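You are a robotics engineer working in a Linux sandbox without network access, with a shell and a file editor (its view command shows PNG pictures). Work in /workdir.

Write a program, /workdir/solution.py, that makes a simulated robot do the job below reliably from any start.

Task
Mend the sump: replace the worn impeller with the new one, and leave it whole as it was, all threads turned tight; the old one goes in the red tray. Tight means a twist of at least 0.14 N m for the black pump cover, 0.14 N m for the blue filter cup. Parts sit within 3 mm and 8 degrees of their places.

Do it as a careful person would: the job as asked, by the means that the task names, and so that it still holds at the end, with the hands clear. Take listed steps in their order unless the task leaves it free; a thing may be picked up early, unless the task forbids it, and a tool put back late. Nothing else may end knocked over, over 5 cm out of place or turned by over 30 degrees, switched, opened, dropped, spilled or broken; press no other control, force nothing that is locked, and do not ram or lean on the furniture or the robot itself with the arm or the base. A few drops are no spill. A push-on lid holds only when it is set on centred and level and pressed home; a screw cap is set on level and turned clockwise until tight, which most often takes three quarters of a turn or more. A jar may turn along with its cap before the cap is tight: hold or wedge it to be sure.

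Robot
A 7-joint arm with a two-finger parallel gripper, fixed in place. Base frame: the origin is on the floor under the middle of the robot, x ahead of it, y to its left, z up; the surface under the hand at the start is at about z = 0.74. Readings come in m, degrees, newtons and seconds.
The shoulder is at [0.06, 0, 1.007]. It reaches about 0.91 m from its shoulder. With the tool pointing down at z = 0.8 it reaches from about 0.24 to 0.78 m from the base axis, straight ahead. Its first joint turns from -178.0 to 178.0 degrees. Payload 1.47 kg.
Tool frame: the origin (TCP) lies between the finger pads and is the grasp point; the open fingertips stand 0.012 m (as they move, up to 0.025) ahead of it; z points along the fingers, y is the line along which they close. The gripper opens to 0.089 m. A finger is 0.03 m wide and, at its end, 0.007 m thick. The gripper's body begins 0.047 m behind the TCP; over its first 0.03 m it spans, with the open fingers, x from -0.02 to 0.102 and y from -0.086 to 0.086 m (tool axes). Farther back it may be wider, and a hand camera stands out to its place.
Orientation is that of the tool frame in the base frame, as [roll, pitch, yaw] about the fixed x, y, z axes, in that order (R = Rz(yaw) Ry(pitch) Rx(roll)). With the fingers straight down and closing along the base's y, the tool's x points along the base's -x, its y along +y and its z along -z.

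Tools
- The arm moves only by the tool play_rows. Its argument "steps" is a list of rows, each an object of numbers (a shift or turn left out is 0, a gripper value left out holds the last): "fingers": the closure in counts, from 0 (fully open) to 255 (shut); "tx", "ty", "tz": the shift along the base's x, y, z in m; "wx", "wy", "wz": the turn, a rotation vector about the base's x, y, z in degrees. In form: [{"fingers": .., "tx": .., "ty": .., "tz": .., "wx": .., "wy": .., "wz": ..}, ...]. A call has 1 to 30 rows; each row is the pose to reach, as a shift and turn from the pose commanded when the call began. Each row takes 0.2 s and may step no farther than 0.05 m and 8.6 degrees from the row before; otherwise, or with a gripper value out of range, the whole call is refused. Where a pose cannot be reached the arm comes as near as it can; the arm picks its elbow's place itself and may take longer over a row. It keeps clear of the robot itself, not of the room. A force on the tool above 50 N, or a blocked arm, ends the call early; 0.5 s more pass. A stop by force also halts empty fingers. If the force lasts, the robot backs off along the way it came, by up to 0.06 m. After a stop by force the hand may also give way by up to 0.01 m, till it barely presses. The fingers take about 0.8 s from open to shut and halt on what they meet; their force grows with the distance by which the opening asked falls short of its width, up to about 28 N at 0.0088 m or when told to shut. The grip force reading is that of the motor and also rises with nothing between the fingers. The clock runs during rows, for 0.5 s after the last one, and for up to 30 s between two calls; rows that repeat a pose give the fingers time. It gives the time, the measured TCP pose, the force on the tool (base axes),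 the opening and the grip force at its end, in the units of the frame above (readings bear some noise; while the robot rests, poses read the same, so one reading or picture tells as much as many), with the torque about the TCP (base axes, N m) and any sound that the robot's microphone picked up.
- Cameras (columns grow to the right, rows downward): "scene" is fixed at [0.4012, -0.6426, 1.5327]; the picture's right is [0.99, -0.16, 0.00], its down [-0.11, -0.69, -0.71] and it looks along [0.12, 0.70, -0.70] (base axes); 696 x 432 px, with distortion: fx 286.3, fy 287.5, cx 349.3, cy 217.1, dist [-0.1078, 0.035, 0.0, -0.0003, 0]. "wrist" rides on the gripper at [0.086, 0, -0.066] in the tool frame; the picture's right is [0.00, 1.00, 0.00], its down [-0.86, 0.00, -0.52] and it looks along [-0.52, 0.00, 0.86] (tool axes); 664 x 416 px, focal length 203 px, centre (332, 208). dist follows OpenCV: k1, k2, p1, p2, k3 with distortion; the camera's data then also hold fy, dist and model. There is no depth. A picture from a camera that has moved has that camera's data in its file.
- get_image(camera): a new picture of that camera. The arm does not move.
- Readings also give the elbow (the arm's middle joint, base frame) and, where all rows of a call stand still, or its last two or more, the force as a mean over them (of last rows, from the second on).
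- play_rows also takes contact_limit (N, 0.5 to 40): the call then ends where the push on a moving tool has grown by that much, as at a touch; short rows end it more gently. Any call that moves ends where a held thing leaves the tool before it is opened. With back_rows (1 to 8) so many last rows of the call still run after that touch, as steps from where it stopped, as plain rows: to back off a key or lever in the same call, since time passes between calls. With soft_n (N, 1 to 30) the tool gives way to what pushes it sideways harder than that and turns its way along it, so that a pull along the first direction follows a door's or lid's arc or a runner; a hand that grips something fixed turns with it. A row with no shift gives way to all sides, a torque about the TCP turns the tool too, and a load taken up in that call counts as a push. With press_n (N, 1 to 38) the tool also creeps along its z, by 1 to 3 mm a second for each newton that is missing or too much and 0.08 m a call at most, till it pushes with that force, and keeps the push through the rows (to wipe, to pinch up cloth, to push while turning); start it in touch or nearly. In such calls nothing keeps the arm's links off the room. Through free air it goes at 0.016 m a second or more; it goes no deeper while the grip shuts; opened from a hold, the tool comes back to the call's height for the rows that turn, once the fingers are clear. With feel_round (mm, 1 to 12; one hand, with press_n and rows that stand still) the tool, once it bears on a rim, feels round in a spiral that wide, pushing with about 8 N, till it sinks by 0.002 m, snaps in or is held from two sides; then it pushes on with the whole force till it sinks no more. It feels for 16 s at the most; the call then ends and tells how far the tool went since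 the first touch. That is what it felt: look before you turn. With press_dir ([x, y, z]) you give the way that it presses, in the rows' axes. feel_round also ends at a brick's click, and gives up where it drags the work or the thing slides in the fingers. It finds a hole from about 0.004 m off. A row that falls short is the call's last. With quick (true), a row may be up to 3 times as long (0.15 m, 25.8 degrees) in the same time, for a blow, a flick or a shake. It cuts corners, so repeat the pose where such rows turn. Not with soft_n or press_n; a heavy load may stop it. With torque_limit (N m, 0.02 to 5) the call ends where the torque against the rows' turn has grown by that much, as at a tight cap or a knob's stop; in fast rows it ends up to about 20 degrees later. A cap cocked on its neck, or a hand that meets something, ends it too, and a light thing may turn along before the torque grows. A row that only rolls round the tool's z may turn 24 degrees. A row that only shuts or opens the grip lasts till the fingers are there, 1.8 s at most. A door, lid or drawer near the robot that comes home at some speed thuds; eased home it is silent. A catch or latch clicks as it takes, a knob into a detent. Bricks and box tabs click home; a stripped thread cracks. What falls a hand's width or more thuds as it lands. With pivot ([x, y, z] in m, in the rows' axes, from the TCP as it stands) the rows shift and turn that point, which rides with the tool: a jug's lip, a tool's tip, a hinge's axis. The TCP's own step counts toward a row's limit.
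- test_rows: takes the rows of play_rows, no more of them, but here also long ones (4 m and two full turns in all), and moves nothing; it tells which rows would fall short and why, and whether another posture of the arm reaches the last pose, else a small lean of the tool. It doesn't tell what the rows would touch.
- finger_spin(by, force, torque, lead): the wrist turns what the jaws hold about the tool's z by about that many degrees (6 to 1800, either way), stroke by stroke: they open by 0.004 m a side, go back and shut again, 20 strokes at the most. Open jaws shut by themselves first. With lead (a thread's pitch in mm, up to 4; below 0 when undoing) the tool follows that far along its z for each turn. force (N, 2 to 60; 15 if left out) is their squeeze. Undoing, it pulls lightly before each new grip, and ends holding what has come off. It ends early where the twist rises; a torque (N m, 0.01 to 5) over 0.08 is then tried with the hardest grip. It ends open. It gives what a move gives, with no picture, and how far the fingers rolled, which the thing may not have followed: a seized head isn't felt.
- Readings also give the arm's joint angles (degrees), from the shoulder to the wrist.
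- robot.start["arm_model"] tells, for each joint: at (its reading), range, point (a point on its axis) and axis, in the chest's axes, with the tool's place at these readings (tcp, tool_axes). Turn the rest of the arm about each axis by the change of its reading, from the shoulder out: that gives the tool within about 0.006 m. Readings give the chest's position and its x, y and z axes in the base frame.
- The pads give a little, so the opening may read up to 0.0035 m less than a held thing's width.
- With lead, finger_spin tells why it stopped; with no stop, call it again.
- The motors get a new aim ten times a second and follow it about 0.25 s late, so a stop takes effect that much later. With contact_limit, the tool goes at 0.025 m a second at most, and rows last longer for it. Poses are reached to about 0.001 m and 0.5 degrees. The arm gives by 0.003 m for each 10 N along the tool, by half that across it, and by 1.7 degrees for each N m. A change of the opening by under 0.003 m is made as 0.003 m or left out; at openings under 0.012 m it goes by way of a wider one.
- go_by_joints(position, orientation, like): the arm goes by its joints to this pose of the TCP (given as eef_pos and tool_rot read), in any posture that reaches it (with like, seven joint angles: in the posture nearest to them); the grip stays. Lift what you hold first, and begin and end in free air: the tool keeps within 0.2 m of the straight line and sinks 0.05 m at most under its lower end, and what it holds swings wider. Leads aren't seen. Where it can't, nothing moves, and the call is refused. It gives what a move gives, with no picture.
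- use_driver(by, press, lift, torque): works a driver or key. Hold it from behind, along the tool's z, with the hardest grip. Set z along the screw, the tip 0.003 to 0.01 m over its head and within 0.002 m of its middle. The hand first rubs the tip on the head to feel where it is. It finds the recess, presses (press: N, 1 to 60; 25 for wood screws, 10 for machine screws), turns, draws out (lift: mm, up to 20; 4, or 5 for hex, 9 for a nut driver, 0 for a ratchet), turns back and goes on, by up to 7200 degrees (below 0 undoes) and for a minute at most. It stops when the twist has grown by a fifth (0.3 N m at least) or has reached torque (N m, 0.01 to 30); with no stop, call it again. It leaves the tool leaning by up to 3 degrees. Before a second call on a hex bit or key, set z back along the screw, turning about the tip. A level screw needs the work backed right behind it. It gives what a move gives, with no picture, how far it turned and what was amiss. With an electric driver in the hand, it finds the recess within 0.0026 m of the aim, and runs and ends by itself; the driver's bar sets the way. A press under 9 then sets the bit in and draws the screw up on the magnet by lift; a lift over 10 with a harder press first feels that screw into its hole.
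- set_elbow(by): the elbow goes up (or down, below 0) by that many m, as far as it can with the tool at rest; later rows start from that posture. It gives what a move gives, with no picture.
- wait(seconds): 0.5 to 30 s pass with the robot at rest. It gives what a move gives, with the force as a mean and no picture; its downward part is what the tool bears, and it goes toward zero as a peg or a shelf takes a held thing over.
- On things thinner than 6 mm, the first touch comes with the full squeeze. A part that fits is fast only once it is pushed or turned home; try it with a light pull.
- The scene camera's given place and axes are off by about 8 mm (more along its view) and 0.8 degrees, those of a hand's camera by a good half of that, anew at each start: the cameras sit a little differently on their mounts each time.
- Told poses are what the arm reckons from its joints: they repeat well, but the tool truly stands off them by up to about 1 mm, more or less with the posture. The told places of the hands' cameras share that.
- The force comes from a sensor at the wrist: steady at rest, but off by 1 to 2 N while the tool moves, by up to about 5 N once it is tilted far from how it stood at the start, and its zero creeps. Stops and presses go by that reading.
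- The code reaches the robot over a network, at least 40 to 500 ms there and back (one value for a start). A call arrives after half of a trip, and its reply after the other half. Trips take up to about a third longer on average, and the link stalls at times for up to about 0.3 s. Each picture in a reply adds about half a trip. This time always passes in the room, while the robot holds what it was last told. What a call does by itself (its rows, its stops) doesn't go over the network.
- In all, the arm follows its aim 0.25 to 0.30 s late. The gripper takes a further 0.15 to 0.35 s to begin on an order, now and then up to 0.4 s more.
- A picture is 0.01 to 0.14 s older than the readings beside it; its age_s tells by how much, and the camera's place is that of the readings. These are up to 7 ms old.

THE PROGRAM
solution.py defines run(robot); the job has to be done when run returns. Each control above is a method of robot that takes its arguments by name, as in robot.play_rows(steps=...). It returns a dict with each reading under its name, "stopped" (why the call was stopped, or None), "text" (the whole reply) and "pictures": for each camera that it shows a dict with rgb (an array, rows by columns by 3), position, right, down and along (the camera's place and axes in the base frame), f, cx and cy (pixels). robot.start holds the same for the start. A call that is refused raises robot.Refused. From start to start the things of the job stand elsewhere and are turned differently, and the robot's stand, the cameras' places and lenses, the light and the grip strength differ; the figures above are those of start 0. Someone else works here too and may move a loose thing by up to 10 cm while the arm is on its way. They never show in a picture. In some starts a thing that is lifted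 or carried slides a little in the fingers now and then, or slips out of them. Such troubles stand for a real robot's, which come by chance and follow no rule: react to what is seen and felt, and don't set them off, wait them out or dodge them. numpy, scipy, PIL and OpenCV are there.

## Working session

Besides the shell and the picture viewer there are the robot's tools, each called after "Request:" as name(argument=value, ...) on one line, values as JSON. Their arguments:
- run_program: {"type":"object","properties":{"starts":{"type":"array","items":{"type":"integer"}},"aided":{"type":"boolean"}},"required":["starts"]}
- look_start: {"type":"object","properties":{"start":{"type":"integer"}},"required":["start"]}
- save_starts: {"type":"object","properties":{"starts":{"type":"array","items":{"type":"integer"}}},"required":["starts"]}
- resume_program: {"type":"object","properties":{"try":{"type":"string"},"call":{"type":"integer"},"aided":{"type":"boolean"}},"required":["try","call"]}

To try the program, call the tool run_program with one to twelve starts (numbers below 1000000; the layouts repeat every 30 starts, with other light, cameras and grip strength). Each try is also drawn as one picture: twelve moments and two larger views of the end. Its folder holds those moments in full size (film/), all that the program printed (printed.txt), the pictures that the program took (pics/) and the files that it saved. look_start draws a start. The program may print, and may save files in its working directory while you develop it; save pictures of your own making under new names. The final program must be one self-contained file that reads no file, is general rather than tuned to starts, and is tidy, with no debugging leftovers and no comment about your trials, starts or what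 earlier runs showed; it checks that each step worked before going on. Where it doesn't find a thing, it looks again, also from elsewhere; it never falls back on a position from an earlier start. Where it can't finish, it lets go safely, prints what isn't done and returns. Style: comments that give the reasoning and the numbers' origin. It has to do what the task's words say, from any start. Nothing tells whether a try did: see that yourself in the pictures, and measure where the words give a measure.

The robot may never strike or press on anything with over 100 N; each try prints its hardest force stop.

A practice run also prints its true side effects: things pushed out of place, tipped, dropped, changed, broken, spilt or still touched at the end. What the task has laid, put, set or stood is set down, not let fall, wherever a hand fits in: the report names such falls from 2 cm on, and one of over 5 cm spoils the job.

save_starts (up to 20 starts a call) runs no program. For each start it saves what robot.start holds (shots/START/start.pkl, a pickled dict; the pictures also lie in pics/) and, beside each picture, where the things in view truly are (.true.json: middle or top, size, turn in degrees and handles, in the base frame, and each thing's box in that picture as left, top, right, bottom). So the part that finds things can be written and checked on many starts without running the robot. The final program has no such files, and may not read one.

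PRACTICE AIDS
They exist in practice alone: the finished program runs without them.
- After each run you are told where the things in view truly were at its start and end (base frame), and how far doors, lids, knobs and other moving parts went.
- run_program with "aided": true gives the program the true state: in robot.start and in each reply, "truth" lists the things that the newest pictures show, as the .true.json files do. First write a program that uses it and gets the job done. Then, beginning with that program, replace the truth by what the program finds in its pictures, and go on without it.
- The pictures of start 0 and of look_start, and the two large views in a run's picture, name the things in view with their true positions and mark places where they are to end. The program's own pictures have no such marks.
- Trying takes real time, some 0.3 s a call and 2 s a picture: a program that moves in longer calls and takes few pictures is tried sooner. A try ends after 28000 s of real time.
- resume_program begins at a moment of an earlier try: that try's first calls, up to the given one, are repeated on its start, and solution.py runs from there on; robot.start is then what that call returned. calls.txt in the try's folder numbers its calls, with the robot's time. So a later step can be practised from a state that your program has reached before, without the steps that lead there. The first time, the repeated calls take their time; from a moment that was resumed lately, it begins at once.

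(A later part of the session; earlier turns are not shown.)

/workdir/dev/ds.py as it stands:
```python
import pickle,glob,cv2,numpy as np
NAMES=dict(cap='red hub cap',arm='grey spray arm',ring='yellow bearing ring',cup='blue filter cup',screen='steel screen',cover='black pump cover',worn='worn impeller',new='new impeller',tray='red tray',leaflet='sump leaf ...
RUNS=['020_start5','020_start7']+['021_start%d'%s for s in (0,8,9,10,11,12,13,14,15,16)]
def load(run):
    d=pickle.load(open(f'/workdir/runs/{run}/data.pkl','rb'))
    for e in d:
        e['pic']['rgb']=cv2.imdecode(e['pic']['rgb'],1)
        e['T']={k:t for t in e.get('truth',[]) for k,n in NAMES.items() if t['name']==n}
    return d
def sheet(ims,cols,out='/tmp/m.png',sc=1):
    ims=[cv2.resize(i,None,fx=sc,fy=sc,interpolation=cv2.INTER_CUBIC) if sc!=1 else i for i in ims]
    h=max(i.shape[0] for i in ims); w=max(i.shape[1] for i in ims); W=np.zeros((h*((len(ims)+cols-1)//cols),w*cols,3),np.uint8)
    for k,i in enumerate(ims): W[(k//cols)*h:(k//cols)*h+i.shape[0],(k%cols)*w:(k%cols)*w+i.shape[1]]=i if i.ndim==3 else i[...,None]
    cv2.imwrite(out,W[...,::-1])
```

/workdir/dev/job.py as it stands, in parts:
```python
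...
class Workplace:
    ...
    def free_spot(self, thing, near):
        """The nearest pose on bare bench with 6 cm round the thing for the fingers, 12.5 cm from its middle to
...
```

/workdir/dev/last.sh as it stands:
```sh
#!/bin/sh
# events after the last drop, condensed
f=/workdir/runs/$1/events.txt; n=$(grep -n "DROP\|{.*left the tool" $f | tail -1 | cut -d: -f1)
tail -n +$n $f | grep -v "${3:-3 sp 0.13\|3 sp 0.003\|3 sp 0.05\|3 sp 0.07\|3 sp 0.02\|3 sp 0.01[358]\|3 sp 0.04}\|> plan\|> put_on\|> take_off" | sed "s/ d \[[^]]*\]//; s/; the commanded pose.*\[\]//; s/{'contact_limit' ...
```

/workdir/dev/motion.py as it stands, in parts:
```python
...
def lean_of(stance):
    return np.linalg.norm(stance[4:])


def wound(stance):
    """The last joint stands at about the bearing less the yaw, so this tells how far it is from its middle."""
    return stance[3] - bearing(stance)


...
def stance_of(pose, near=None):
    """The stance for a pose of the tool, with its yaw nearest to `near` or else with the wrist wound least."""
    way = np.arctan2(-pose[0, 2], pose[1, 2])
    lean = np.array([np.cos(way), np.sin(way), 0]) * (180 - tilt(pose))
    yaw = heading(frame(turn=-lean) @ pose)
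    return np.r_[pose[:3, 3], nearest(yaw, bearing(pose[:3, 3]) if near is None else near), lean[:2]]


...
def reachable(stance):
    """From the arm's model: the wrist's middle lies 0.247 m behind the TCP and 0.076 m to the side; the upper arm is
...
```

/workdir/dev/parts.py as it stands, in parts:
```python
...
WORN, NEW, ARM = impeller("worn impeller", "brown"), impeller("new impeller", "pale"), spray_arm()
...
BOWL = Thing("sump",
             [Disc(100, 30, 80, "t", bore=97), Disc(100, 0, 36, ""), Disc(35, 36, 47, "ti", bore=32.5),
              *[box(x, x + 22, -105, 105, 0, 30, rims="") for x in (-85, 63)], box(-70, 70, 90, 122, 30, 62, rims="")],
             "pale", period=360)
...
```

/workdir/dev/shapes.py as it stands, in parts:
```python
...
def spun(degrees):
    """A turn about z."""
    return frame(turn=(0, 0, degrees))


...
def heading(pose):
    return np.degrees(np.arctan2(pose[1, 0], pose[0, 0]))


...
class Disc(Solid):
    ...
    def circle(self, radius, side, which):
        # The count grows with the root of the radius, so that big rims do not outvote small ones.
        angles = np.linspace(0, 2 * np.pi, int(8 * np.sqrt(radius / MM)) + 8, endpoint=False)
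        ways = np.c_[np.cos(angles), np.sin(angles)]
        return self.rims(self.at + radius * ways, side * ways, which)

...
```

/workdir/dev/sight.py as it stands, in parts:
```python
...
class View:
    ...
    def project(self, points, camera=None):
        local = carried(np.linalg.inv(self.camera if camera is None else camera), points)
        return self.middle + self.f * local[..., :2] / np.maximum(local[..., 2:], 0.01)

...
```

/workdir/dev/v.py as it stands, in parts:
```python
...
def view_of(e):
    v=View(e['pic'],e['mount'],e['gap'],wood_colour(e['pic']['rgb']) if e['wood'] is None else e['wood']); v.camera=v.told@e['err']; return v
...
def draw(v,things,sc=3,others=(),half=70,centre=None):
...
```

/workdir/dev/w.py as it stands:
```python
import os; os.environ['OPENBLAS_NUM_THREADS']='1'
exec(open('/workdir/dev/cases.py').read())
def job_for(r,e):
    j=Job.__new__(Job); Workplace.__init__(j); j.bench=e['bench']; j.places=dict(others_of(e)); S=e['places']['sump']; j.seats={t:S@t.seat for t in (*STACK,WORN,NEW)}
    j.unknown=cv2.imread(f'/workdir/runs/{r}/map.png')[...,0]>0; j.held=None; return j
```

Request:
run_program(starts=[60,61,62,63,64,65,66,67,68,69,70,71], aided=false)

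```text
start 60: the program ran to its end; ended at 957 s after 477 calls; force stops 0; side effects: none; picture: runs/034_start60/film.png
truly, at the start (base frame, m): new impeller middle [0.58, -0.467, 0.752], turned 61.0 degrees; steel screen middle [0.65, -0.26, 0.821], turned -90.0 degrees; yellow bearing ring middle [0.65, -0.26, 0.85], turned -90.0 degrees; grey spray arm middle [0.65, -0.26, 0.864], turned -90.0 degrees; black pump cover middle [0.65, -0.26, 0.83], turned -90.0 degrees; blue filter cup middle [0.584, -0.26, 0.805], turned -90.0 degrees; red hub cap middle [0.65, -0.26, 0.882], turned -90.0 degrees; sump tray top [0.76, 0.04, 0.744], turned -90.0 degrees
truly, at the end (base frame, m): steel screen middle [0.65, -0.26, 0.821], turned -90.0 degrees; yellow bearing ring middle [0.65, -0.261, 0.85], turned -91.0 degrees; grey spray arm middle [0.651, -0.26, 0.864], turned -90.0 degrees; black pump cover middle [0.65, -0.26, 0.83], turned -92.0 degrees; blue filter cup middle [0.584, -0.26, 0.805], turned -89.0 degrees; red hub cap middle [0.65, -0.26, 0.882], turned -90.0 degrees; worn impeller middle [0.76, 0.04, 0.756], turned 4.0 degrees; sump tray top [0.76, 0.04, 0.744], turned -90.0 degrees; red tray middle [0.76, 0.04, 0.752], turned -90.0 degrees
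The worn impeller left the fingers.
The black pump cover is tight: 0.26 N m after 361 degrees.
The blue filter cup is tight: 0.26 N m after 355 degrees.
The sump is mended and whole; the worn impeller lies in the red tray.

start 61: the program ran to its end; ended at 855 s after 459 calls; force stops 0; side effects: none; picture: runs/034_start61/film.png
truly, at the start (base frame, m): new impeller middle [0.418, -0.54, 0.752], turned -131.0 degrees; steel screen middle [0.65, -0.36, 0.821], turned -90.0 degrees; yellow bearing ring middle [0.65, -0.36, 0.85], turned -90.0 degrees; grey spray arm middle [0.65, -0.36, 0.864], turned -90.0 degrees; black pump cover middle [0.65, -0.36, 0.83], turned -90.0 degrees; blue filter cup middle [0.584, -0.36, 0.805], turned -90.0 degrees; red hub cap middle [0.65, -0.36, 0.882], turned -90.0 degrees; sump tray top [0.76, -0.06, 0.744], turned -90.0 degrees
truly, at the end (base frame, m): steel screen middle [0.65, -0.36, 0.821], turned -90.0 degrees; yellow bearing ring middle [0.65, -0.36, 0.85], turned -90.0 degrees; grey spray arm middle [0.65, -0.361, 0.864], turned -90.0 degrees; black pump cover middle [0.65, -0.36, 0.83], turned -88.0 degrees; blue filter cup middle [0.584, -0.36, 0.805], turned -92.0 degrees; red hub cap middle [0.65, -0.36, 0.882], turned -90.0 degrees; worn impeller middle [0.76, -0.058, 0.756], turned -5.0 degrees; sump tray top [0.76, -0.06, 0.744], turned -90.0 degrees; red tray middle [0.76, -0.06, 0.752], turned -90.0 degrees
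The black pump cover is tight: 0.26 N m after 356 degrees.
The blue filter cup is tight: 0.43 N m after 362 degrees.
The sump is mended and whole; the worn impeller lies in the red tray.

start 62: the program ran to its end; ended at 915 s after 478 calls; force stops 0; side effects: none; picture: runs/034_start62/film.png
truly, at the start (base frame, m): new impeller middle [0.549, -0.4, 0.752], turned 24.0 degrees; steel screen middle [0.65, -0.26, 0.821], turned -90.0 degrees; yellow bearing ring middle [0.65, -0.26, 0.85], turned -90.0 degrees; grey spray arm middle [0.65, -0.26, 0.864], turned -90.0 degrees; black pump cover middle [0.65, -0.26, 0.83], turned -90.0 degrees; blue filter cup middle [0.584, -0.26, 0.805], turned -90.0 degrees; red hub cap middle [0.65, -0.26, 0.882], turned -90.0 degrees; sump tray top [0.76, 0.04, 0.744], turned -90.0 degrees
truly, at the end (base frame, m): steel screen middle [0.65, -0.26, 0.821], turned -90.0 degrees; yellow bearing ring middle [0.65, -0.261, 0.85], turned -90.0 degrees; grey spray arm middle [0.65, -0.26, 0.864], turned -90.0 degrees; black pump cover middle [0.65, -0.26, 0.83], turned -93.0 degrees; blue filter cup middle [0.584, -0.26, 0.805], turned -93.0 degrees; red hub cap middle [0.65, -0.26, 0.882], turned -90.0 degrees; worn impeller middle [0.76, 0.04, 0.756], turned 4.0 degrees; sump tray top [0.76, 0.04, 0.744], turned -90.0 degrees; red tray middle [0.76, 0.04, 0.752], turned -90.0 degrees
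The new impeller left the fingers.
The black pump cover is tight: 0.30 N m after 362 degrees.
The blue filter cup is tight: 0.26 N m after 361 degrees.
The sump is mended and whole; the worn impeller lies in the red tray.

start 63: the program ran to its end; ended at 807 s after 425 calls; force stops 0; side effects: none; picture: runs/034_start63/film.png
truly, at the start (base frame, m): new impeller middle [0.463, -0.126, 0.752], turned -121.0 degrees; steel screen middle [0.65, -0.21, 0.821], turned -90.0 degrees; grey spray arm middle [0.65, -0.21, 0.864], turned -90.0 degrees; black pump cover middle [0.65, -0.21, 0.83], turned -90.0 degrees; blue filter cup middle [0.584, -0.21, 0.805], turned -90.0 degrees; red hub cap middle [0.65, -0.21, 0.882], turned -90.0 degrees; sump tray top [0.76, 0.09, 0.744], turned -90.0 degrees
truly, at the end (base frame, m): steel screen middle [0.651, -0.21, 0.821], turned -90.0 degrees; grey spray arm middle [0.65, -0.21, 0.864], turned -91.0 degrees; black pump cover middle [0.65, -0.21, 0.83], turned -88.0 degrees; blue filter cup middle [0.584, -0.21, 0.805], turned -90.0 degrees; red hub cap middle [0.65, -0.21, 0.882], turned -90.0 degrees; worn impeller middle [0.761, 0.091, 0.756], turned 8.0 degrees; sump tray top [0.76, 0.09, 0.744], turned -90.0 degrees; red tray middle [0.76, 0.09, 0.752], turned -90.0 degrees
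The black pump cover is tight: 0.26 N m after 356 degrees.
The blue filter cup is tight: 0.26 N m after 356 degrees.
The sump is mended and whole; the worn impeller lies in the red tray.

start 64: the program ran to its end; ended at 829 s after 452 calls; force stops 0; side effects: none; picture: runs/034_start64/film.png
truly, at the start (base frame, m): new impeller middle [0.607, -0.344, 0.752], turned 100.0 degrees; steel screen middle [0.65, -0.06, 0.821], turned -90.0 degrees; yellow bearing ring middle [0.65, -0.06, 0.85], turned -90.0 degrees; grey spray arm middle [0.65, -0.06, 0.864], turned -90.0 degrees; black pump cover middle [0.65, -0.06, 0.83], turned -90.0 degrees; blue filter cup middle [0.584, -0.06, 0.805], turned -90.0 degrees; red hub cap middle [0.65, -0.06, 0.882], turned -90.0 degrees; sump tray top [0.76, 0.24, 0.744], turned -90.0 degrees
truly, at the end (base frame, m): steel screen middle [0.65, -0.06, 0.821], turned -90.0 degrees; yellow bearing ring middle [0.65, -0.06, 0.85], turned -90.0 degrees; grey spray arm middle [0.65, -0.06, 0.864], turned -91.0 degrees; black pump cover middle [0.65, -0.06, 0.83], turned -91.0 degrees; blue filter cup middle [0.584, -0.06, 0.805], turned -93.0 degrees; red hub cap middle [0.65, -0.06, 0.882], turned -90.0 degrees; worn impeller middle [0.761, 0.24, 0.756], turned 20.0 degrees; sump tray top [0.76, 0.24, 0.744], turned -90.0 degrees; red tray middle [0.76, 0.24, 0.752], turned -90.0 degrees
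The black pump cover is tight: 0.26 N m after 359 degrees.
The blue filter cup is tight: 0.40 N m after 361 degrees.
The sump is mended and whole; the worn impeller lies in the red tray.

start 65: the program ran to its end; ended at 874 s after 462 calls; force stops 0; side effects: none; picture: runs/034_start65/film.png
truly, at the start (base frame, m): new impeller middle [0.639, -0.499, 0.752], turned -24.0 degrees; steel screen middle [0.65, -0.26, 0.821], turned -90.0 degrees; yellow bearing ring middle [0.65, -0.26, 0.85], turned -90.0 degrees; grey spray arm middle [0.65, -0.26, 0.864], turned -90.0 degrees; black pump cover middle [0.65, -0.26, 0.83], turned -90.0 degrees; blue filter cup middle [0.584, -0.26, 0.805], turned -90.0 degrees; red hub cap middle [0.65, -0.26, 0.882], turned -90.0 degrees; sump tray top [0.76, 0.04, 0.744], turned -90.0 degrees
truly, at the end (base frame, m): steel screen middle [0.649, -0.26, 0.821], turned -90.0 degrees; yellow bearing ring middle [0.649, -0.26, 0.85], turned -90.0 degrees; grey spray arm middle [0.65, -0.261, 0.864], turned -91.0 degrees; black pump cover middle [0.65, -0.26, 0.83], turned -93.0 degrees; blue filter cup middle [0.584, -0.26, 0.805], turned -88.0 degrees; red hub cap middle [0.65, -0.26, 0.882], turned -90.0 degrees; worn impeller middle [0.76, 0.04, 0.756], turned 3.0 degrees; sump tray top [0.76, 0.04, 0.744], turned -90.0 degrees; red tray middle [0.76, 0.04, 0.752], turned -90.0 degrees
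Trouble: the new impeller has moved.
The black pump cover is tight: 0.34 N m after 361 degrees.
The blue filter cup is tight: 0.26 N m after 356 degrees.
The sump is mended and whole; the worn impeller lies in the red tray.

start 66: the program ran to its end; ended at 947 s after 442 calls; force stops 0; side effects: none; picture: runs/034_start66/film.png
truly, at the start (base frame, m): new impeller middle [0.439, -0.143, 0.752], turned 126.0 degrees; steel screen middle [0.65, -0.16, 0.821], turned -90.0 degrees; yellow bearing ring middle [0.65, -0.16, 0.85], turned -90.0 degrees; grey spray arm middle [0.65, -0.16, 0.864], turned -90.0 degrees; black pump cover middle [0.65, -0.16, 0.83], turned -90.0 degrees; blue filter cup middle [0.584, -0.16, 0.805], turned -90.0 degrees; red hub cap middle [0.65, -0.16, 0.882], turned -90.0 degrees; sump tray top [0.76, 0.14, 0.744], turned -90.0 degrees
truly, at the end (base frame, m): steel screen middle [0.65, -0.161, 0.821], turned -90.0 degrees; yellow bearing ring middle [0.65, -0.161, 0.85], turned -90.0 degrees; grey spray arm middle [0.65, -0.16, 0.864], turned -90.0 degrees; black pump cover middle [0.65, -0.16, 0.83], turned -94.0 degrees; blue filter cup middle [0.584, -0.16, 0.805], turned -87.0 degrees; red hub cap middle [0.65, -0.16, 0.882], turned -90.0 degrees; worn impeller middle [0.762, 0.139, 0.756], turned 10.0 degrees; sump tray top [0.76, 0.14, 0.744], turned -90.0 degrees; red tray middle [0.76, 0.14, 0.752], turned -90.0 degrees
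The black pump cover is tight: 0.27 N m after 362 degrees.
The blue filter cup is tight: 0.26 N m after 355 degrees.
The sump is mended and whole; the worn impeller lies in the red tray.

start 67: the program ran to its end; ended at 821 s after 450 calls; force stops 0; side effects: none; picture: runs/034_start67/film.png
truly, at the start (base frame, m): new impeller middle [0.681, -0.54, 0.752], turned 77.0 degrees; steel screen middle [0.65, -0.26, 0.821], turned -90.0 degrees; yellow bearing ring middle [0.65, -0.26, 0.85], turned -90.0 degrees; grey spray arm middle [0.65, -0.26, 0.864], turned -90.0 degrees; black pump cover middle [0.65, -0.26, 0.83], turned -90.0 degrees; blue filter cup middle [0.584, -0.26, 0.805], turned -90.0 degrees; red hub cap middle [0.65, -0.26, 0.882], turned -90.0 degrees; sump tray top [0.76, 0.04, 0.744], turned -90.0 degrees
truly, at the end (base frame, m): steel screen middle [0.65, -0.261, 0.821], turned -91.0 degrees; grey spray arm middle [0.65, -0.261, 0.864], turned -90.0 degrees; black pump cover middle [0.65, -0.26, 0.83], turned -93.0 degrees; blue filter cup middle [0.584, -0.26, 0.805], turned -89.0 degrees; red hub cap middle [0.65, -0.26, 0.882], turned -90.0 degrees; worn impeller middle [0.76, 0.04, 0.756], turned 2.0 degrees; sump tray top [0.76, 0.04, 0.744], turned -90.0 degrees; red tray middle [0.76, 0.04, 0.752], turned -90.0 degrees
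The black pump cover is tight: 0.34 N m after 362 degrees.
The blue filter cup is tight: 0.26 N m after 357 degrees.
The sump is mended and whole; the worn impeller lies in the red tray.

start 68: the program ran to its end; ended at 966 s after 483 calls; force stops 0; side effects: none; picture: runs/034_start68/film.png
truly, at the start (base frame, m): new impeller middle [0.464, -0.358, 0.752], turned -115.0 degrees; steel screen middle [0.65, -0.26, 0.821], turned -90.0 degrees; yellow bearing ring middle [0.65, -0.26, 0.85], turned -90.0 degrees; grey spray arm middle [0.65, -0.26, 0.864], turned -90.0 degrees; black pump cover middle [0.65, -0.26, 0.83], turned -90.0 degrees; blue filter cup middle [0.584, -0.26, 0.805], turned -90.0 degrees; red hub cap middle [0.65, -0.26, 0.882], turned -90.0 degrees; sump tray top [0.76, 0.04, 0.744], turned -90.0 degrees
truly, at the end (base frame, m): steel screen middle [0.649, -0.261, 0.821], turned -90.0 degrees; grey spray arm middle [0.65, -0.26, 0.864], turned -90.0 degrees; black pump cover middle [0.65, -0.26, 0.83], turned -106.0 degrees; blue filter cup middle [0.584, -0.26, 0.805], turned -92.0 degrees; red hub cap middle [0.65, -0.26, 0.882], turned -90.0 degrees; worn impeller middle [0.761, 0.041, 0.756], turned 3.0 degrees; sump tray top [0.76, 0.04, 0.744], turned -90.0 degrees; red tray middle [0.76, 0.04, 0.752], turned -90.0 degrees
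The black pump cover is tight: 0.29 N m after 377 degrees.
The blue filter cup is tight: 0.43 N m after 362 degrees.
The grey spray arm left the fingers.
The sump is mended and whole; the worn impeller lies in the red tray.

start 69: the program ran to its end; ended at 844 s after 458 calls; force stops 0; side effects: none; picture: runs/034_start69/film.png
truly, at the start (base frame, m): new impeller middle [0.677, -0.372, 0.752], turned -10.0 degrees; steel screen middle [0.65, -0.21, 0.821], turned -90.0 degrees; yellow bearing ring middle [0.65, -0.21, 0.85], turned -90.0 degrees; grey spray arm middle [0.65, -0.21, 0.864], turned -90.0 degrees; black pump cover middle [0.65, -0.21, 0.83], turned -90.0 degrees; blue filter cup middle [0.584, -0.21, 0.805], turned -90.0 degrees; red hub cap middle [0.65, -0.21, 0.882], turned -90.0 degrees; sump tray top [0.76, 0.09, 0.744], turned -90.0 degrees
truly, at the end (base frame, m): steel screen middle [0.65, -0.21, 0.821], turned -90.0 degrees; yellow bearing ring middle [0.65, -0.21, 0.85], turned -90.0 degrees; grey spray arm middle [0.65, -0.211, 0.864], turned -90.0 degrees; black pump cover middle [0.65, -0.21, 0.83], turned -89.0 degrees; blue filter cup middle [0.584, -0.21, 0.805], turned -87.0 degrees; red hub cap middle [0.65, -0.21, 0.882], turned -91.0 degrees; worn impeller middle [0.761, 0.09, 0.756], turned 8.0 degrees; sump tray top [0.76, 0.09, 0.744], turned -90.0 degrees; red tray middle [0.76, 0.09, 0.752], turned -90.0 degrees
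The grey spray arm left the fingers.
The black pump cover is tight: 0.26 N m after 356 degrees.
The blue filter cup is tight: 0.26 N m after 355 degrees.
The sump is mended and whole; the worn impeller lies in the red tray.

start 70: the program ran to its end; ended at 830 s after 476 calls; force stops 0; side effects: none; picture: runs/034_start70/film.png
truly, at the start (base frame, m): new impeller middle [0.449, -0.365, 0.752], turned 160.0 degrees; steel screen middle [0.65, -0.31, 0.821], turned -90.0 degrees; yellow bearing ring middle [0.65, -0.31, 0.85], turned -90.0 degrees; grey spray arm middle [0.65, -0.31, 0.864], turned -90.0 degrees; black pump cover middle [0.65, -0.31, 0.83], turned -90.0 degrees; blue filter cup middle [0.584, -0.31, 0.805], turned -90.0 degrees; red hub cap middle [0.65, -0.31, 0.882], turned -90.0 degrees; sump tray top [0.76, -0.01, 0.744], turned -90.0 degrees
truly, at the end (base frame, m): steel screen middle [0.649, -0.31, 0.821], turned -90.0 degrees; yellow bearing ring middle [0.65, -0.311, 0.85], turned -82.0 degrees; grey spray arm middle [0.65, -0.31, 0.864], turned -90.0 degrees; black pump cover middle [0.65, -0.31, 0.83], turned -90.0 degrees; blue filter cup middle [0.584, -0.31, 0.805], turned -93.0 degrees; red hub cap middle [0.65, -0.31, 0.882], turned -90.0 degrees; worn impeller middle [0.76, -0.008, 0.756], turned -1.0 degrees; sump tray top [0.76, -0.01, 0.744], turned -90.0 degrees; red tray middle [0.76, -0.01, 0.752], turned -90.0 degrees
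Trouble: the black pump cover has moved.
The black pump cover is tight: 0.28 N m after 361 degrees.
The blue filter cup left the fingers.
The blue filter cup is tight: 0.36 N m after 360 degrees.
The sump is mended and whole; the worn impeller lies in the red tray.

start 71: the program ran to its end; ended at 957 s after 485 calls; force stops 0; side effects: none; picture: runs/034_start71/film.png
truly, at the start (base frame, m): new impeller middle [0.473, -0.306, 0.752], turned 13.0 degrees; steel screen middle [0.65, -0.31, 0.821], turned -90.0 degrees; grey spray arm middle [0.65, -0.31, 0.864], turned -90.0 degrees; black pump cover middle [0.65, -0.31, 0.83], turned -90.0 degrees; blue filter cup middle [0.584, -0.31, 0.805], turned -90.0 degrees; red hub cap middle [0.65, -0.31, 0.882], turned -90.0 degrees; sump tray top [0.76, -0.01, 0.744], turned -90.0 degrees
truly, at the end (base frame, m): steel screen middle [0.65, -0.31, 0.821], turned -90.0 degrees; grey spray arm middle [0.65, -0.31, 0.864], turned -90.0 degrees; black pump cover middle [0.65, -0.31, 0.83], turned -105.0 degrees; blue filter cup middle [0.584, -0.31, 0.805], turned -92.0 degrees; red hub cap middle [0.65, -0.31, 0.882], turned -90.0 degrees; worn impeller middle [0.76, -0.01, 0.756], turned -1.0 degrees; sump tray top [0.76, -0.01, 0.744], turned -90.0 degrees; red tray middle [0.76, -0.01, 0.752], turned -90.0 degrees
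The black pump cover left the fingers.
The black pump cover is tight: 0.36 N m after 362 degrees.
The blue filter cup is tight: 0.32 N m after 359 degrees.
The sump is mended and whole; the worn impeller lies in the red tray.
```

View /workdir/runs/034_start68/film.png

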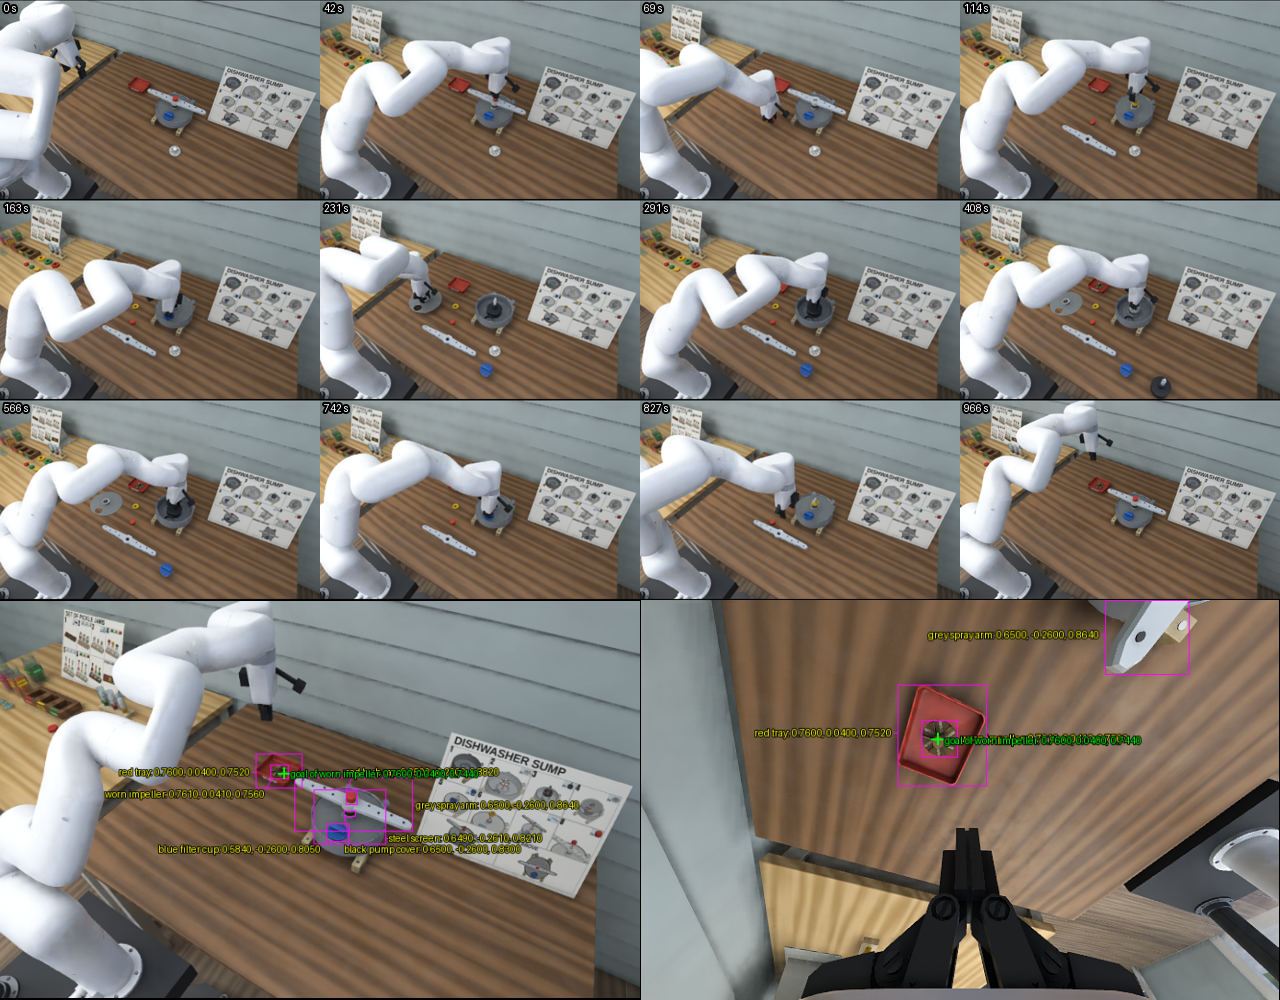

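```bash
cd /workdir; ls runs/034_start68 runs/034_start68/pics | head -30; ls runs/034_start68/pics | wc -l; cat dev/cases.py
```

```text
runs/034_start68:
calls.txt
film
film.png
pics
printed.txt
solution.py

runs/034_start68/pics:
000_scene.json
000_scene.png
000_wrist.json
000_wrist.png
004_wrist.json
004_wrist.png
007_wrist.json
007_wrist.png
009_wrist.json
009_wrist.png
012_wrist.json
012_wrist.png
014_wrist.json
014_wrist.png
017_wrist.json
017_wrist.png
029_wrist.json
029_wrist.png
031_wrist.json
031_wrist.png
036_wrist.json
216
exec(open('/workdir/dev/v.py').read())
import re,glob
KEY={n:k for k,n in NAMES.items()}
def cases(prefix):
    """(run, key, the three views' entries) for every fall"""
    out=[]
    for run in sorted(glob.glob(f'/workdir/runs/{prefix}_*')):
        r=run.split('/')[-1]; d=load(r); calls=[int(m) for m in re.findall(r'\[(\d+) \d+\] (?:! DROP|    \{.*left the tool)',open(run+'/events.txt').read())]
        names=re.findall(r'The (.*) left the fingers',open(run+'/printed.txt').read())
        for c,n in zip(calls,names):
            es=[e for e in d if e['call']>c][KEY[n]=='worn':][:3]
            if len(es)==3: out.append((r,KEY[n],es))
    return out
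def truth(es,k):
    return next((e['T'][k] for e in es if k in e['T']),None)
```

```bash
cd /workdir; cat dev/v.py dev/t8.py; for s in 53 55 58; do echo == $s; sh dev/last.sh 033_start$s 24; done
```

```text
import sys; sys.path.insert(0,'/workdir/dev')
from ds import *
for f in ('shapes','parts','sight','motion','job'): exec(open(f'/workdir/dev/{f}.py').read())
np.set_printoptions(precision=3,suppress=True,linewidth=170)
PART=dict(cap=CAP,arm=ARM,ring=RING,cup=CUP,screen=SCREEN,cover=COVER,worn=WORN,new=NEW,tray=TRAY,bowl=BOWL)
BYNAME={t.name:t for t in PART.values()}
def view_of(e):
    v=View(e['pic'],e['mount'],e['gap'],wood_colour(e['pic']['rgb']) if e['wood'] is None else e['wood']); v.camera=v.told@e['err']; return v
def others_of(e): return [(BYNAME[n],p) for n,p in e['places'].items()]
def draw(v,things,sc=3,others=(),half=70,centre=None):
    im=cv2.resize(np.clip(v.rgb*1.15,0,255).astype(np.uint8),None,fx=sc,fy=sc,interpolation=cv2.INTER_CUBIC)
    for t,p in things:
        ed=v.visible(t,p,[*things,*others]); px=v.project(carried(p,ed[:,0]))
        for q in px: cv2.circle(im,tuple(np.round((q+.5)*sc-.5).astype(int).tolist()),1,(0,255,0),-1)
    c=v.project(carried(things[0][1],np.array([things[0][0].middle])))[0] if centre is None else v.project(np.array([centre]))[0]
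    x,y=np.clip(np.round(c-half).astype(int),0,v.size-2*half)*sc
    return im[y:y+2*half*sc,x:x+2*half*sc]
exec(open("/workdir/dev/w.py").read())
import time
r='030_start41'; d=load(r); e=d[-1]; j=job_for(r,e)
t0=time.time(); s,w=j.plan_grip(CUP); print(s,wound(s),w,time.time()-t0)
pose=j.places.pop(CUP); j.held=CUP; j.width=w; j.in_hand=np.linalg.inv(pose_of(s))@pose
spot=j.free_spot(CUP,pose[:3,3]); s2=j.stance_for(spot,15); print(s2,wound(s2),tilt(pose_of(s2)@j.in_hand))
p=pose_of(s2)@j.in_hand; p[2,3]-=carried(p,CUP.flesh)[:,2].min()-j.bench; j.places[CUP]=p
s,w=j.plan_grip(CUP); print(s,wound(s),backward(np.linalg.inv(p)@pose_of(s)))
== 53
[646 1417] ! DROP grey spray arm fall 0.042 [-0.018 -0. 0.158]
[646 1417] ! put_on forced
[654 1430] loc arm 3 sp 0.012 q 0.49 [0.6177, -0.3557, 0.8459] yaw -88.4 tilt 102.8 err [-1.3, 4.3, 6.9] y -88.0 t 90
[654 1430] loc arm 3 sp 0.012 q 0.39 [0.6181, -0.3557, 0.8457] yaw -88.3 tilt 79.5 err [-0.9, 4.3, 6.7] y -88.0 t 90
[654 1430] < plan_grip [ 0.6223 -0.295 0.8724 -88.5723 -1.5161 12.7929 0.014 ] 
[656 1465] loc arm 1 sp 0.006 q 0.35 [0.617, -0.3537, 0.8459] yaw -88.6 tilt 102.8 err [-2.0, 6.3, 6.9] y -88.0 t 90
[660 1472] loc arm 1 sp 0.008 q 0.48 [0.6177, -0.353, 0.8437] yaw -88.4 tilt 93.8 err [-1.3, 7.0, 4.7] y -88.0 t 91
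[660 1472] ! put_on the arm cannot bring the grey spray arm there
[661 1476] row 4: touch [0.6229, -0.2928, 0.8718] [0.5, 0.1, 0.2]
== 55
[233 458] ! DROP black pump cover fall 0.015 [-0.088 -0.077 0.095]
[233 458] ! put_on forced
[243 473] loc cover 3 sp 0.012 q 0.17 [0.6255, -0.2825, 0.8299] yaw -78.1 tilt 57.3 err [269.5, 307.5, 62.9] y 81.0 t 116
[243 473] loc cover 3 sp 0.012 q 0.18 [0.5724, -0.3164, 0.7896] yaw -78.4 tilt 123.4 err [216.4, 273.6, 22.6] y 81.0 t 116
[256 524] loc cover 3 sp 0.012 q 0.20 [0.6107, -0.2769, 0.7852] yaw 105.5 tilt 101.4 err [254.7, 313.1, 18.2] y 81.0 t 116
[256 524] loc cover 3 sp 0.012 q 0.11 [0.5395, -0.2975, 0.8005] yaw 105.4 tilt 78.2 err [183.5, 292.5, 33.5] y 81.0 t 116
[263 568] loc cover 3 sp 0.012 q 0.21 [0.6056, -0.2546, 0.7828] yaw 139.1 tilt 110.0 err [249.6, 335.4, 15.8] y 81.0 t 116
[263 568] loc cover 3 sp 0.012 q 0.12 [0.5342, -0.2565, 0.8085] yaw 139.5 tilt 69.6 err [178.2, 333.5, 41.5] y 81.0 t 116
[263 568] ! put_on the black pump cover is not to be found
[270 612] loc cover 3 sp 0.012 q 0.23 [0.6106, -0.2337, 0.7725] yaw -135.1 tilt 99.5 err [254.6, 356.3, 5.5] y 81.0 t 116
[270 612] loc cover 3 sp 0.012 q 0.11 [0.5438, -0.2008, 0.7869] yaw -133.6 tilt 80.6 err [187.8, 389.2, 19.9] y 81.0 t 116
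[284 663] loc cover 3 sp 0.012 q 0.15 [0.6503, -0.2598, 0.828] yaw -92.2 tilt 0.5 err [294.3, 330.2, 61.0] y 81.0 t 116
[284 663] loc cover 3 sp 0.012 q 0.16 [0.6502, -0.2606, 0.7528] yaw -92.2 tilt 179.5 err [294.2, 329.4, -14.2] y 81.0 t 116
[291 707] loc cover 3 sp 0.012 q 0.30 [0.5971, -0.25, 0.7674] yaw 116.9 tilt 107.7 err [241.1, 340.0, 0.4] y 81.0 t 116
[291 707] loc cover 3 sp 0.012 q 0.11 [0.5307, -0.248, 0.7997] yaw 122.8 tilt 68.8 err [174.7, 342.0, 32.7] y 81.0 t 116
[291 707] ! put_on the black pump cover is not to be found
[298 750] loc cover 3 sp 0.012 q 0.23 [0.6131, -0.2407, 0.7773] yaw -112.8 tilt 90.0 err [257.1, 349.3, 10.3] y 81.0 t 116
[298 750] loc cover 3 sp 0.012 q 0.13 [0.5424, -0.2105, 0.7798] yaw -113.2 tilt 87.3 err [186.4, 379.5, 12.8] y 81.0 t 116
[311 803] loc cover 3 sp 0.012 q 0.20 [0.6085, -0.2766, 0.7818] yaw 94.6 tilt 104.3 err [252.5, 313.4, 14.8] y 81.0 t 116
[311 803] loc cover 3 sp 0.012 q 0.11 [0.5373, -0.2957, 0.7996] yaw 95.1 tilt 76.0 err [181.3, 294.3, 32.6] y 81.0 t 116
[318 844] loc cover 3 sp 0.012 q 0.27 [0.6025, -0.235, 0.7672] yaw -88.5 tilt 110.0 err [246.5, 355.0, 0.2] y 81.0 t 116
[318 844] loc cover 3 sp 0.012 q 0.14 [0.5389, -0.2048, 0.7948] yaw -87.0 tilt 69.1 err [182.9, 385.2, 27.8] y 81.0 t 116
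[318 844] ! put_on the black pump cover is not to be found
[325 888] loc cover 3 sp 0.012 q 0.23 [0.6061, -0.2426, 0.7772] yaw 43.5 tilt 98.1 err [250.1, 347.4, 10.2] y 81.0 t 116
== 58
[30 60] ! DROP red hub cap fall 0.026 [-0.022 0.027 0.155]
[30 60] ! take_off forced
[38 72] loc cap 3 sp 0.012 q 0.20 [0.6482, -0.2593, 0.8611] yaw -91.3 tilt 17.0 err [25.2, -19.3, 33.1] y -45.0 t 90
[38 72] loc cap 3 sp 0.012 q 0.16 [0.6497, -0.2604, 0.8599] yaw -91.4 tilt 162.6 err [26.7, -20.4, 31.9] y -45.0 t 90
[51 130] loc cap 3 sp 0.012 q 0.34 [0.7899, 0.0907, 0.7527] yaw 173.9 tilt 86.5 err [166.9, 330.7, -75.3] y -45.0 t 90
[51 130] loc cap 3 sp 0.012 q 0.32 [0.7915, 0.0908, 0.7537] yaw 174.9 tilt 93.3 err [168.5, 330.8, -74.3] y -45.0 t 90
[58 176] loc cap 3 sp 0.012 q 0.43 [0.6175, -0.2434, 0.8233] yaw 89.9 tilt 90.2 err [-5.5, -3.4, -4.7] y -45.0 t 90
[58 176] loc cap 3 sp 0.012 q 0.25 [0.6167, -0.2442, 0.8158] yaw 88.6 tilt 94.7 err [-6.3, -4.2, -12.2] y -45.0 t 90
[58 176] < plan_grip [ 0.6189 -0.2412 0.8492 -0.2973 -6.5516 -0.1597 0.026 ] 
[60 207] loc cap 1 sp 0.006 q 0.03 [0.6179, -0.2435, 0.8233] yaw 89.9 tilt 90.2 err [-5.1, -3.5, -4.7] y -45.0 t 90
[60 207] ! take_off the red hub cap has moved
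[66 220] loc cap 3 sp 0.012 q 0.45 [0.6239, -0.2384, 0.8299] yaw -148.7 tilt 92.3 err [0.9, 1.6, 1.9] y -45.0 t 90
[66 220] loc cap 3 sp 0.012 q 0.27 [0.624, -0.2384, 0.8301] yaw -150.6 tilt 87.5 err [1.0, 1.6, 2.1] y -45.0 t 90
[66 220] < plan_grip [ 0.6248 -0.2338 0.8554 -2.7552 -13.5327 -1.701 0.026 ] 
[68 254] loc cap 1 sp 0.006 q 0.00 [0.6239, -0.2384, 0.8299] yaw -148.7 tilt 92.3 err [0.9, 1.6, 1.9] y -45.0 t 90
[68 254] ! take_off the red hub cap has moved
[74 267] loc cap 3 sp 0.012 q 0.34 [0.6188, -0.2444, 0.8199] yaw 171.3 tilt 101.2 err [-4.2, -4.4, -8.1] y -45.0 t 90
[74 267] loc cap 3 sp 0.012 q 0.28 [0.6192, -0.2445, 0.8195] yaw 171.7 tilt 77.9 err [-3.8, -4.5, -8.5] y -45.0 t 90
[87 325] loc cap 3 sp 0.012 q 0.42 [0.719, 0.0585, 0.7571] yaw -92.0 tilt 101.1 err [96.0, 298.5, -70.9] y -45.0 t 90
[87 325] loc cap 3 sp 0.012 q 0.30 [0.7193, 0.0533, 0.7585] yaw -91.1 tilt 78.0 err [96.3, 293.3, -69.5] y -45.0 t 90
[94 370] loc cap 3 sp 0.012 q 0.39 [0.7178, 0.0543, 0.7622] yaw -90.7 tilt 96.8 err [94.8, 294.3, -65.8] y -45.0 t 90
[94 370] loc cap 3 sp 0.012 q 0.30 [0.7179, 0.055, 0.7629] yaw -90.8 tilt 82.9 err [94.9, 295.0, -65.1] y -45.0 t 90
[101 416] loc cap 3 sp 0.012 q 0.12 [0.5744, -0.2614, 0.8291] yaw -91.5 tilt 54.1 err [-48.6, -21.4, 1.1] y -45.0 t 90
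[101 416] loc cap 3 sp 0.012 q 0.14 [0.5724, -0.2638, 0.8263] yaw -90.7 tilt 124.8 err [-50.6, -23.8, -1.7] y -45.0 t 90
```

```bash
cd /workdir; cat > dev/t11.py <<'E'
exec(open("/workdir/dev/w.py").read())
r='033_start53'; d=load(r); e=[e for e in d if e['call']==660][0]; j=job_for(r,e); v=view_of(e)
pose=j.places.pop(ARM); j.held=ARM; j.width=.014; j.in_hand=np.linalg.inv(v.tool)@pose
spot=j.free_spot(ARM,pose[:3,3]); print(spot[:3,3],heading(spot))
for turn in range(0,360,30):
    s=stance_of(spot@spun(turn)@np.linalg.inv(j.in_hand)); s0=s.copy(); s[4:]*=35/max(35,lean_of(s)); print(turn,s0,wound(s),reachable(s))
r='033_start55'; d=load(r); es=[e for e in d if 244<e['call']<252]
ims=[]
for e in es[:3]:
    v=view_of(e); im=np.clip(v.rgb,0,255).astype(np.uint8).copy(); q=v.project(np.array([[.356,-.59,.767]]))[0]; cv2.circle(im,tuple(q.astype(int).tolist()),25,(0,255,0),1); ims.append(im)
m=cv2.imread(f'runs/{r}/map.png'); cv2.circle(m,(int((-.59+1.1)/.004),int((.356+.1)/.004)),8,(0,0,255),1); mm=np.zeros((416,664,3),np.uint8); mm[:330,:550]=m[::-1,::-1,::-1]
cv2.imwrite('/tmp/a.png',np.vstack([np.hstack(ims[:2]),np.hstack([ims[2],mm])])[...,::-1])
E
python3 dev/t11.py
```

```text
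[ 0.34  -0.35   0.744] -90.10287550264596
0 [  0.311  -0.29    0.752 -89.739   0.383 -89.813] -40.602294765038955 False
30 [  0.285  -0.313   0.752 -59.739  45.238 -77.589] -5.466024403716425 True
60 [  0.274  -0.345   0.752 -29.739  77.972 -44.575] 28.516581484597616 True
90 [ 0.28  -0.379  0.752  0.261 89.813  0.383] 60.122884057567404 True
120 [ 0.303 -0.405  0.752 30.261 77.589 45.238] 89.344174698357 True
150 [ 0.335 -0.416  0.752 60.261 44.575 77.972] 116.80222382367768 True
180 [ 0.369 -0.41   0.752 90.261 -0.383 89.813] 143.247501232276 False
210 [  0.395  -0.387   0.752 120.261 -45.238  77.589] 169.3968958144364 False
240 [   0.406   -0.355    0.752 -209.739  -77.972   44.575] -164.05491731993953 False
270 [   0.4     -0.321    0.752 -179.739  -89.813   -0.383] -136.38455386962158 False
300 [   0.377   -0.295    0.752 -149.739  -77.589  -45.238] -106.84368841637809 False
330 [   0.345   -0.284    0.752 -119.739  -44.575  -77.972] -74.86286772852989 False
```

View /tmp/a.png

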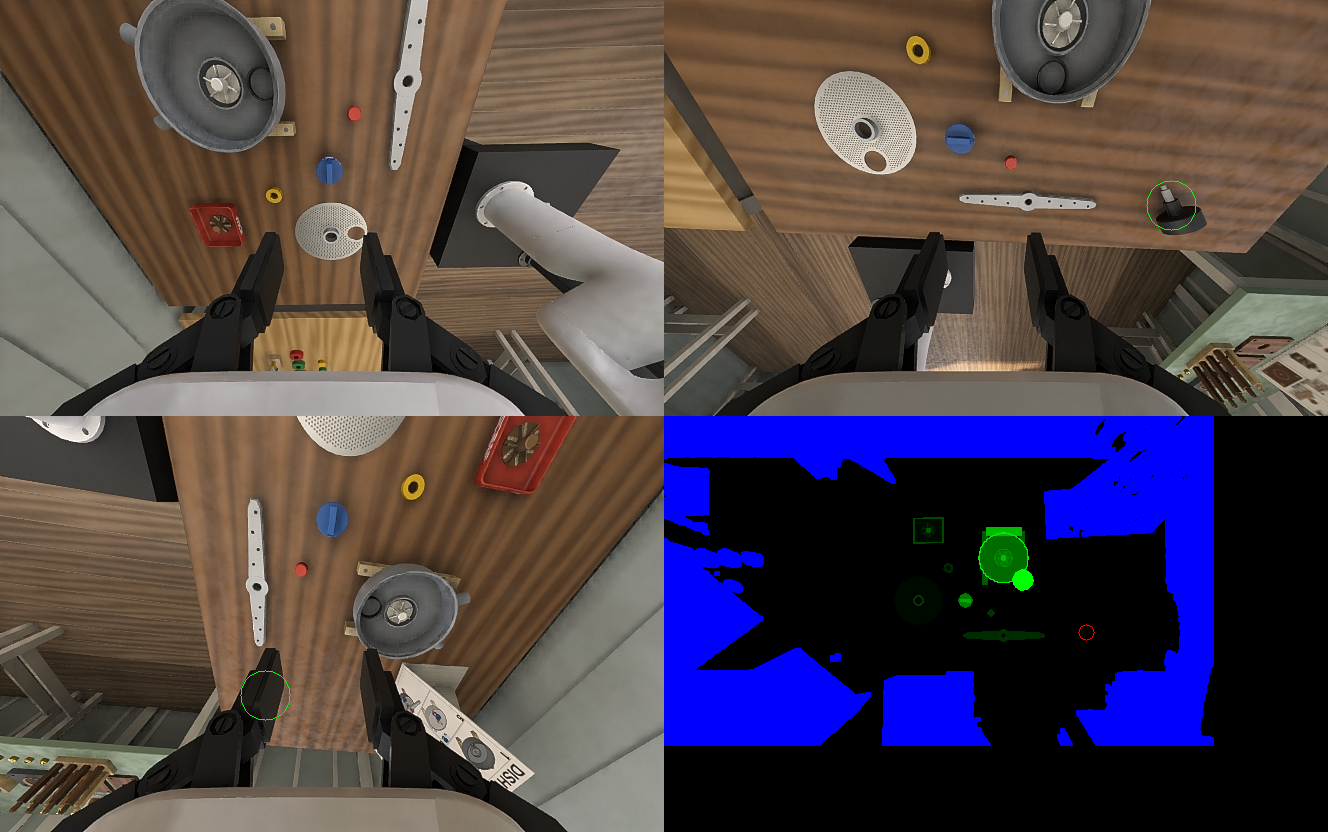

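```bash
cd /workdir; sh dev/last.sh 033_start57 14; cat > dev/t12.py <<'E'
exec(open("/workdir/dev/w.py").read())
r='033_start57'; d=load(r); n=int(re.findall(r'\[(\d+) \d+\] ! DROP',open(f'runs/{r}/events.txt').read())[-1]); es=[e for e in d if e['call']>n][:5]
ims=[]
for e in es[:4]:
    v=view_of(e); ims.append(draw(v,[(BOWL,e['places']['sump'])],sc=2,half=150,centre=e['places']['sump'][:3,3]+[-.017,.114,0]))
cv2.imwrite('/tmp/a.png',np.vstack([np.hstack(ims[:2]),np.hstack(ims[2:])])[...,::-1])
E
python3 dev/t12.py
```

```text
[723 1802] ! DROP yellow bearing ring fall 0.080 [-0.027 0.119 0.095]
[723 1802] ! put_on forced
[731 1814] loc ring 3 sp 0.012 q 0.64 [0.632, -0.1461, 0.746] yaw -82.3 tilt 1.2 err [-1.0, -0.1, -0.0] y -81.0 t 0
[731 1814] loc ring 3 sp 0.012 q 0.59 [0.6319, -0.1459, 0.7461] yaw -82.3 tilt 178.2 err [-1.1, 0.1, 0.1] y -81.0 t 0
[731 1814] < plan_grip [ 0.6298 -0.1298 0.7579 -82.3222 -54.5069 -7.3481 0.036 ] 
[734 1824] loc ring 1 sp 0.006 q 0.63 [0.6319, -0.1456, 0.7459] yaw -82.3 tilt 0.0 err [-1.1, 0.4, -0.1] y -81.0 t 0
[736 1830] row 14: touch [0.6291, -0.1222, 0.765] [0.3, -1.0, 2.3]
[736 1830] ! put_on the fingers met something on their way to the yellow bearing ring
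[745 1845] loc ring 3 sp 0.012 q 0.59 [0.632, -0.146, 0.7461] yaw -82.3 tilt 1.9 err [-1.0, 0.0, 0.1] y -81.0 t 0
[745 1845] loc ring 3 sp 0.012 q 0.61 [0.6318, -0.146, 0.746] yaw -82.3 tilt 176.3 err [-1.2, -0.0, 0.0] y -81.0 t 0
[745 1845] < plan_grip [ 0.6298 -0.1297 0.7579 -82.3222 -54.5069 -7.3481 0.036 ] 
[748 1857] loc ring 1 sp 0.006 q 0.61 [0.6318, -0.1453, 0.7459] yaw -82.3 tilt 0.0 err [-1.2, 0.7, -0.1] y -81.0 t 0
[750 1862] row 15: touch [0.6294, -0.123, 0.765] [-0.1, -1.2, 2.4]
[750 1862] ! put_on the fingers met something on their way to the yellow bearing ring
```

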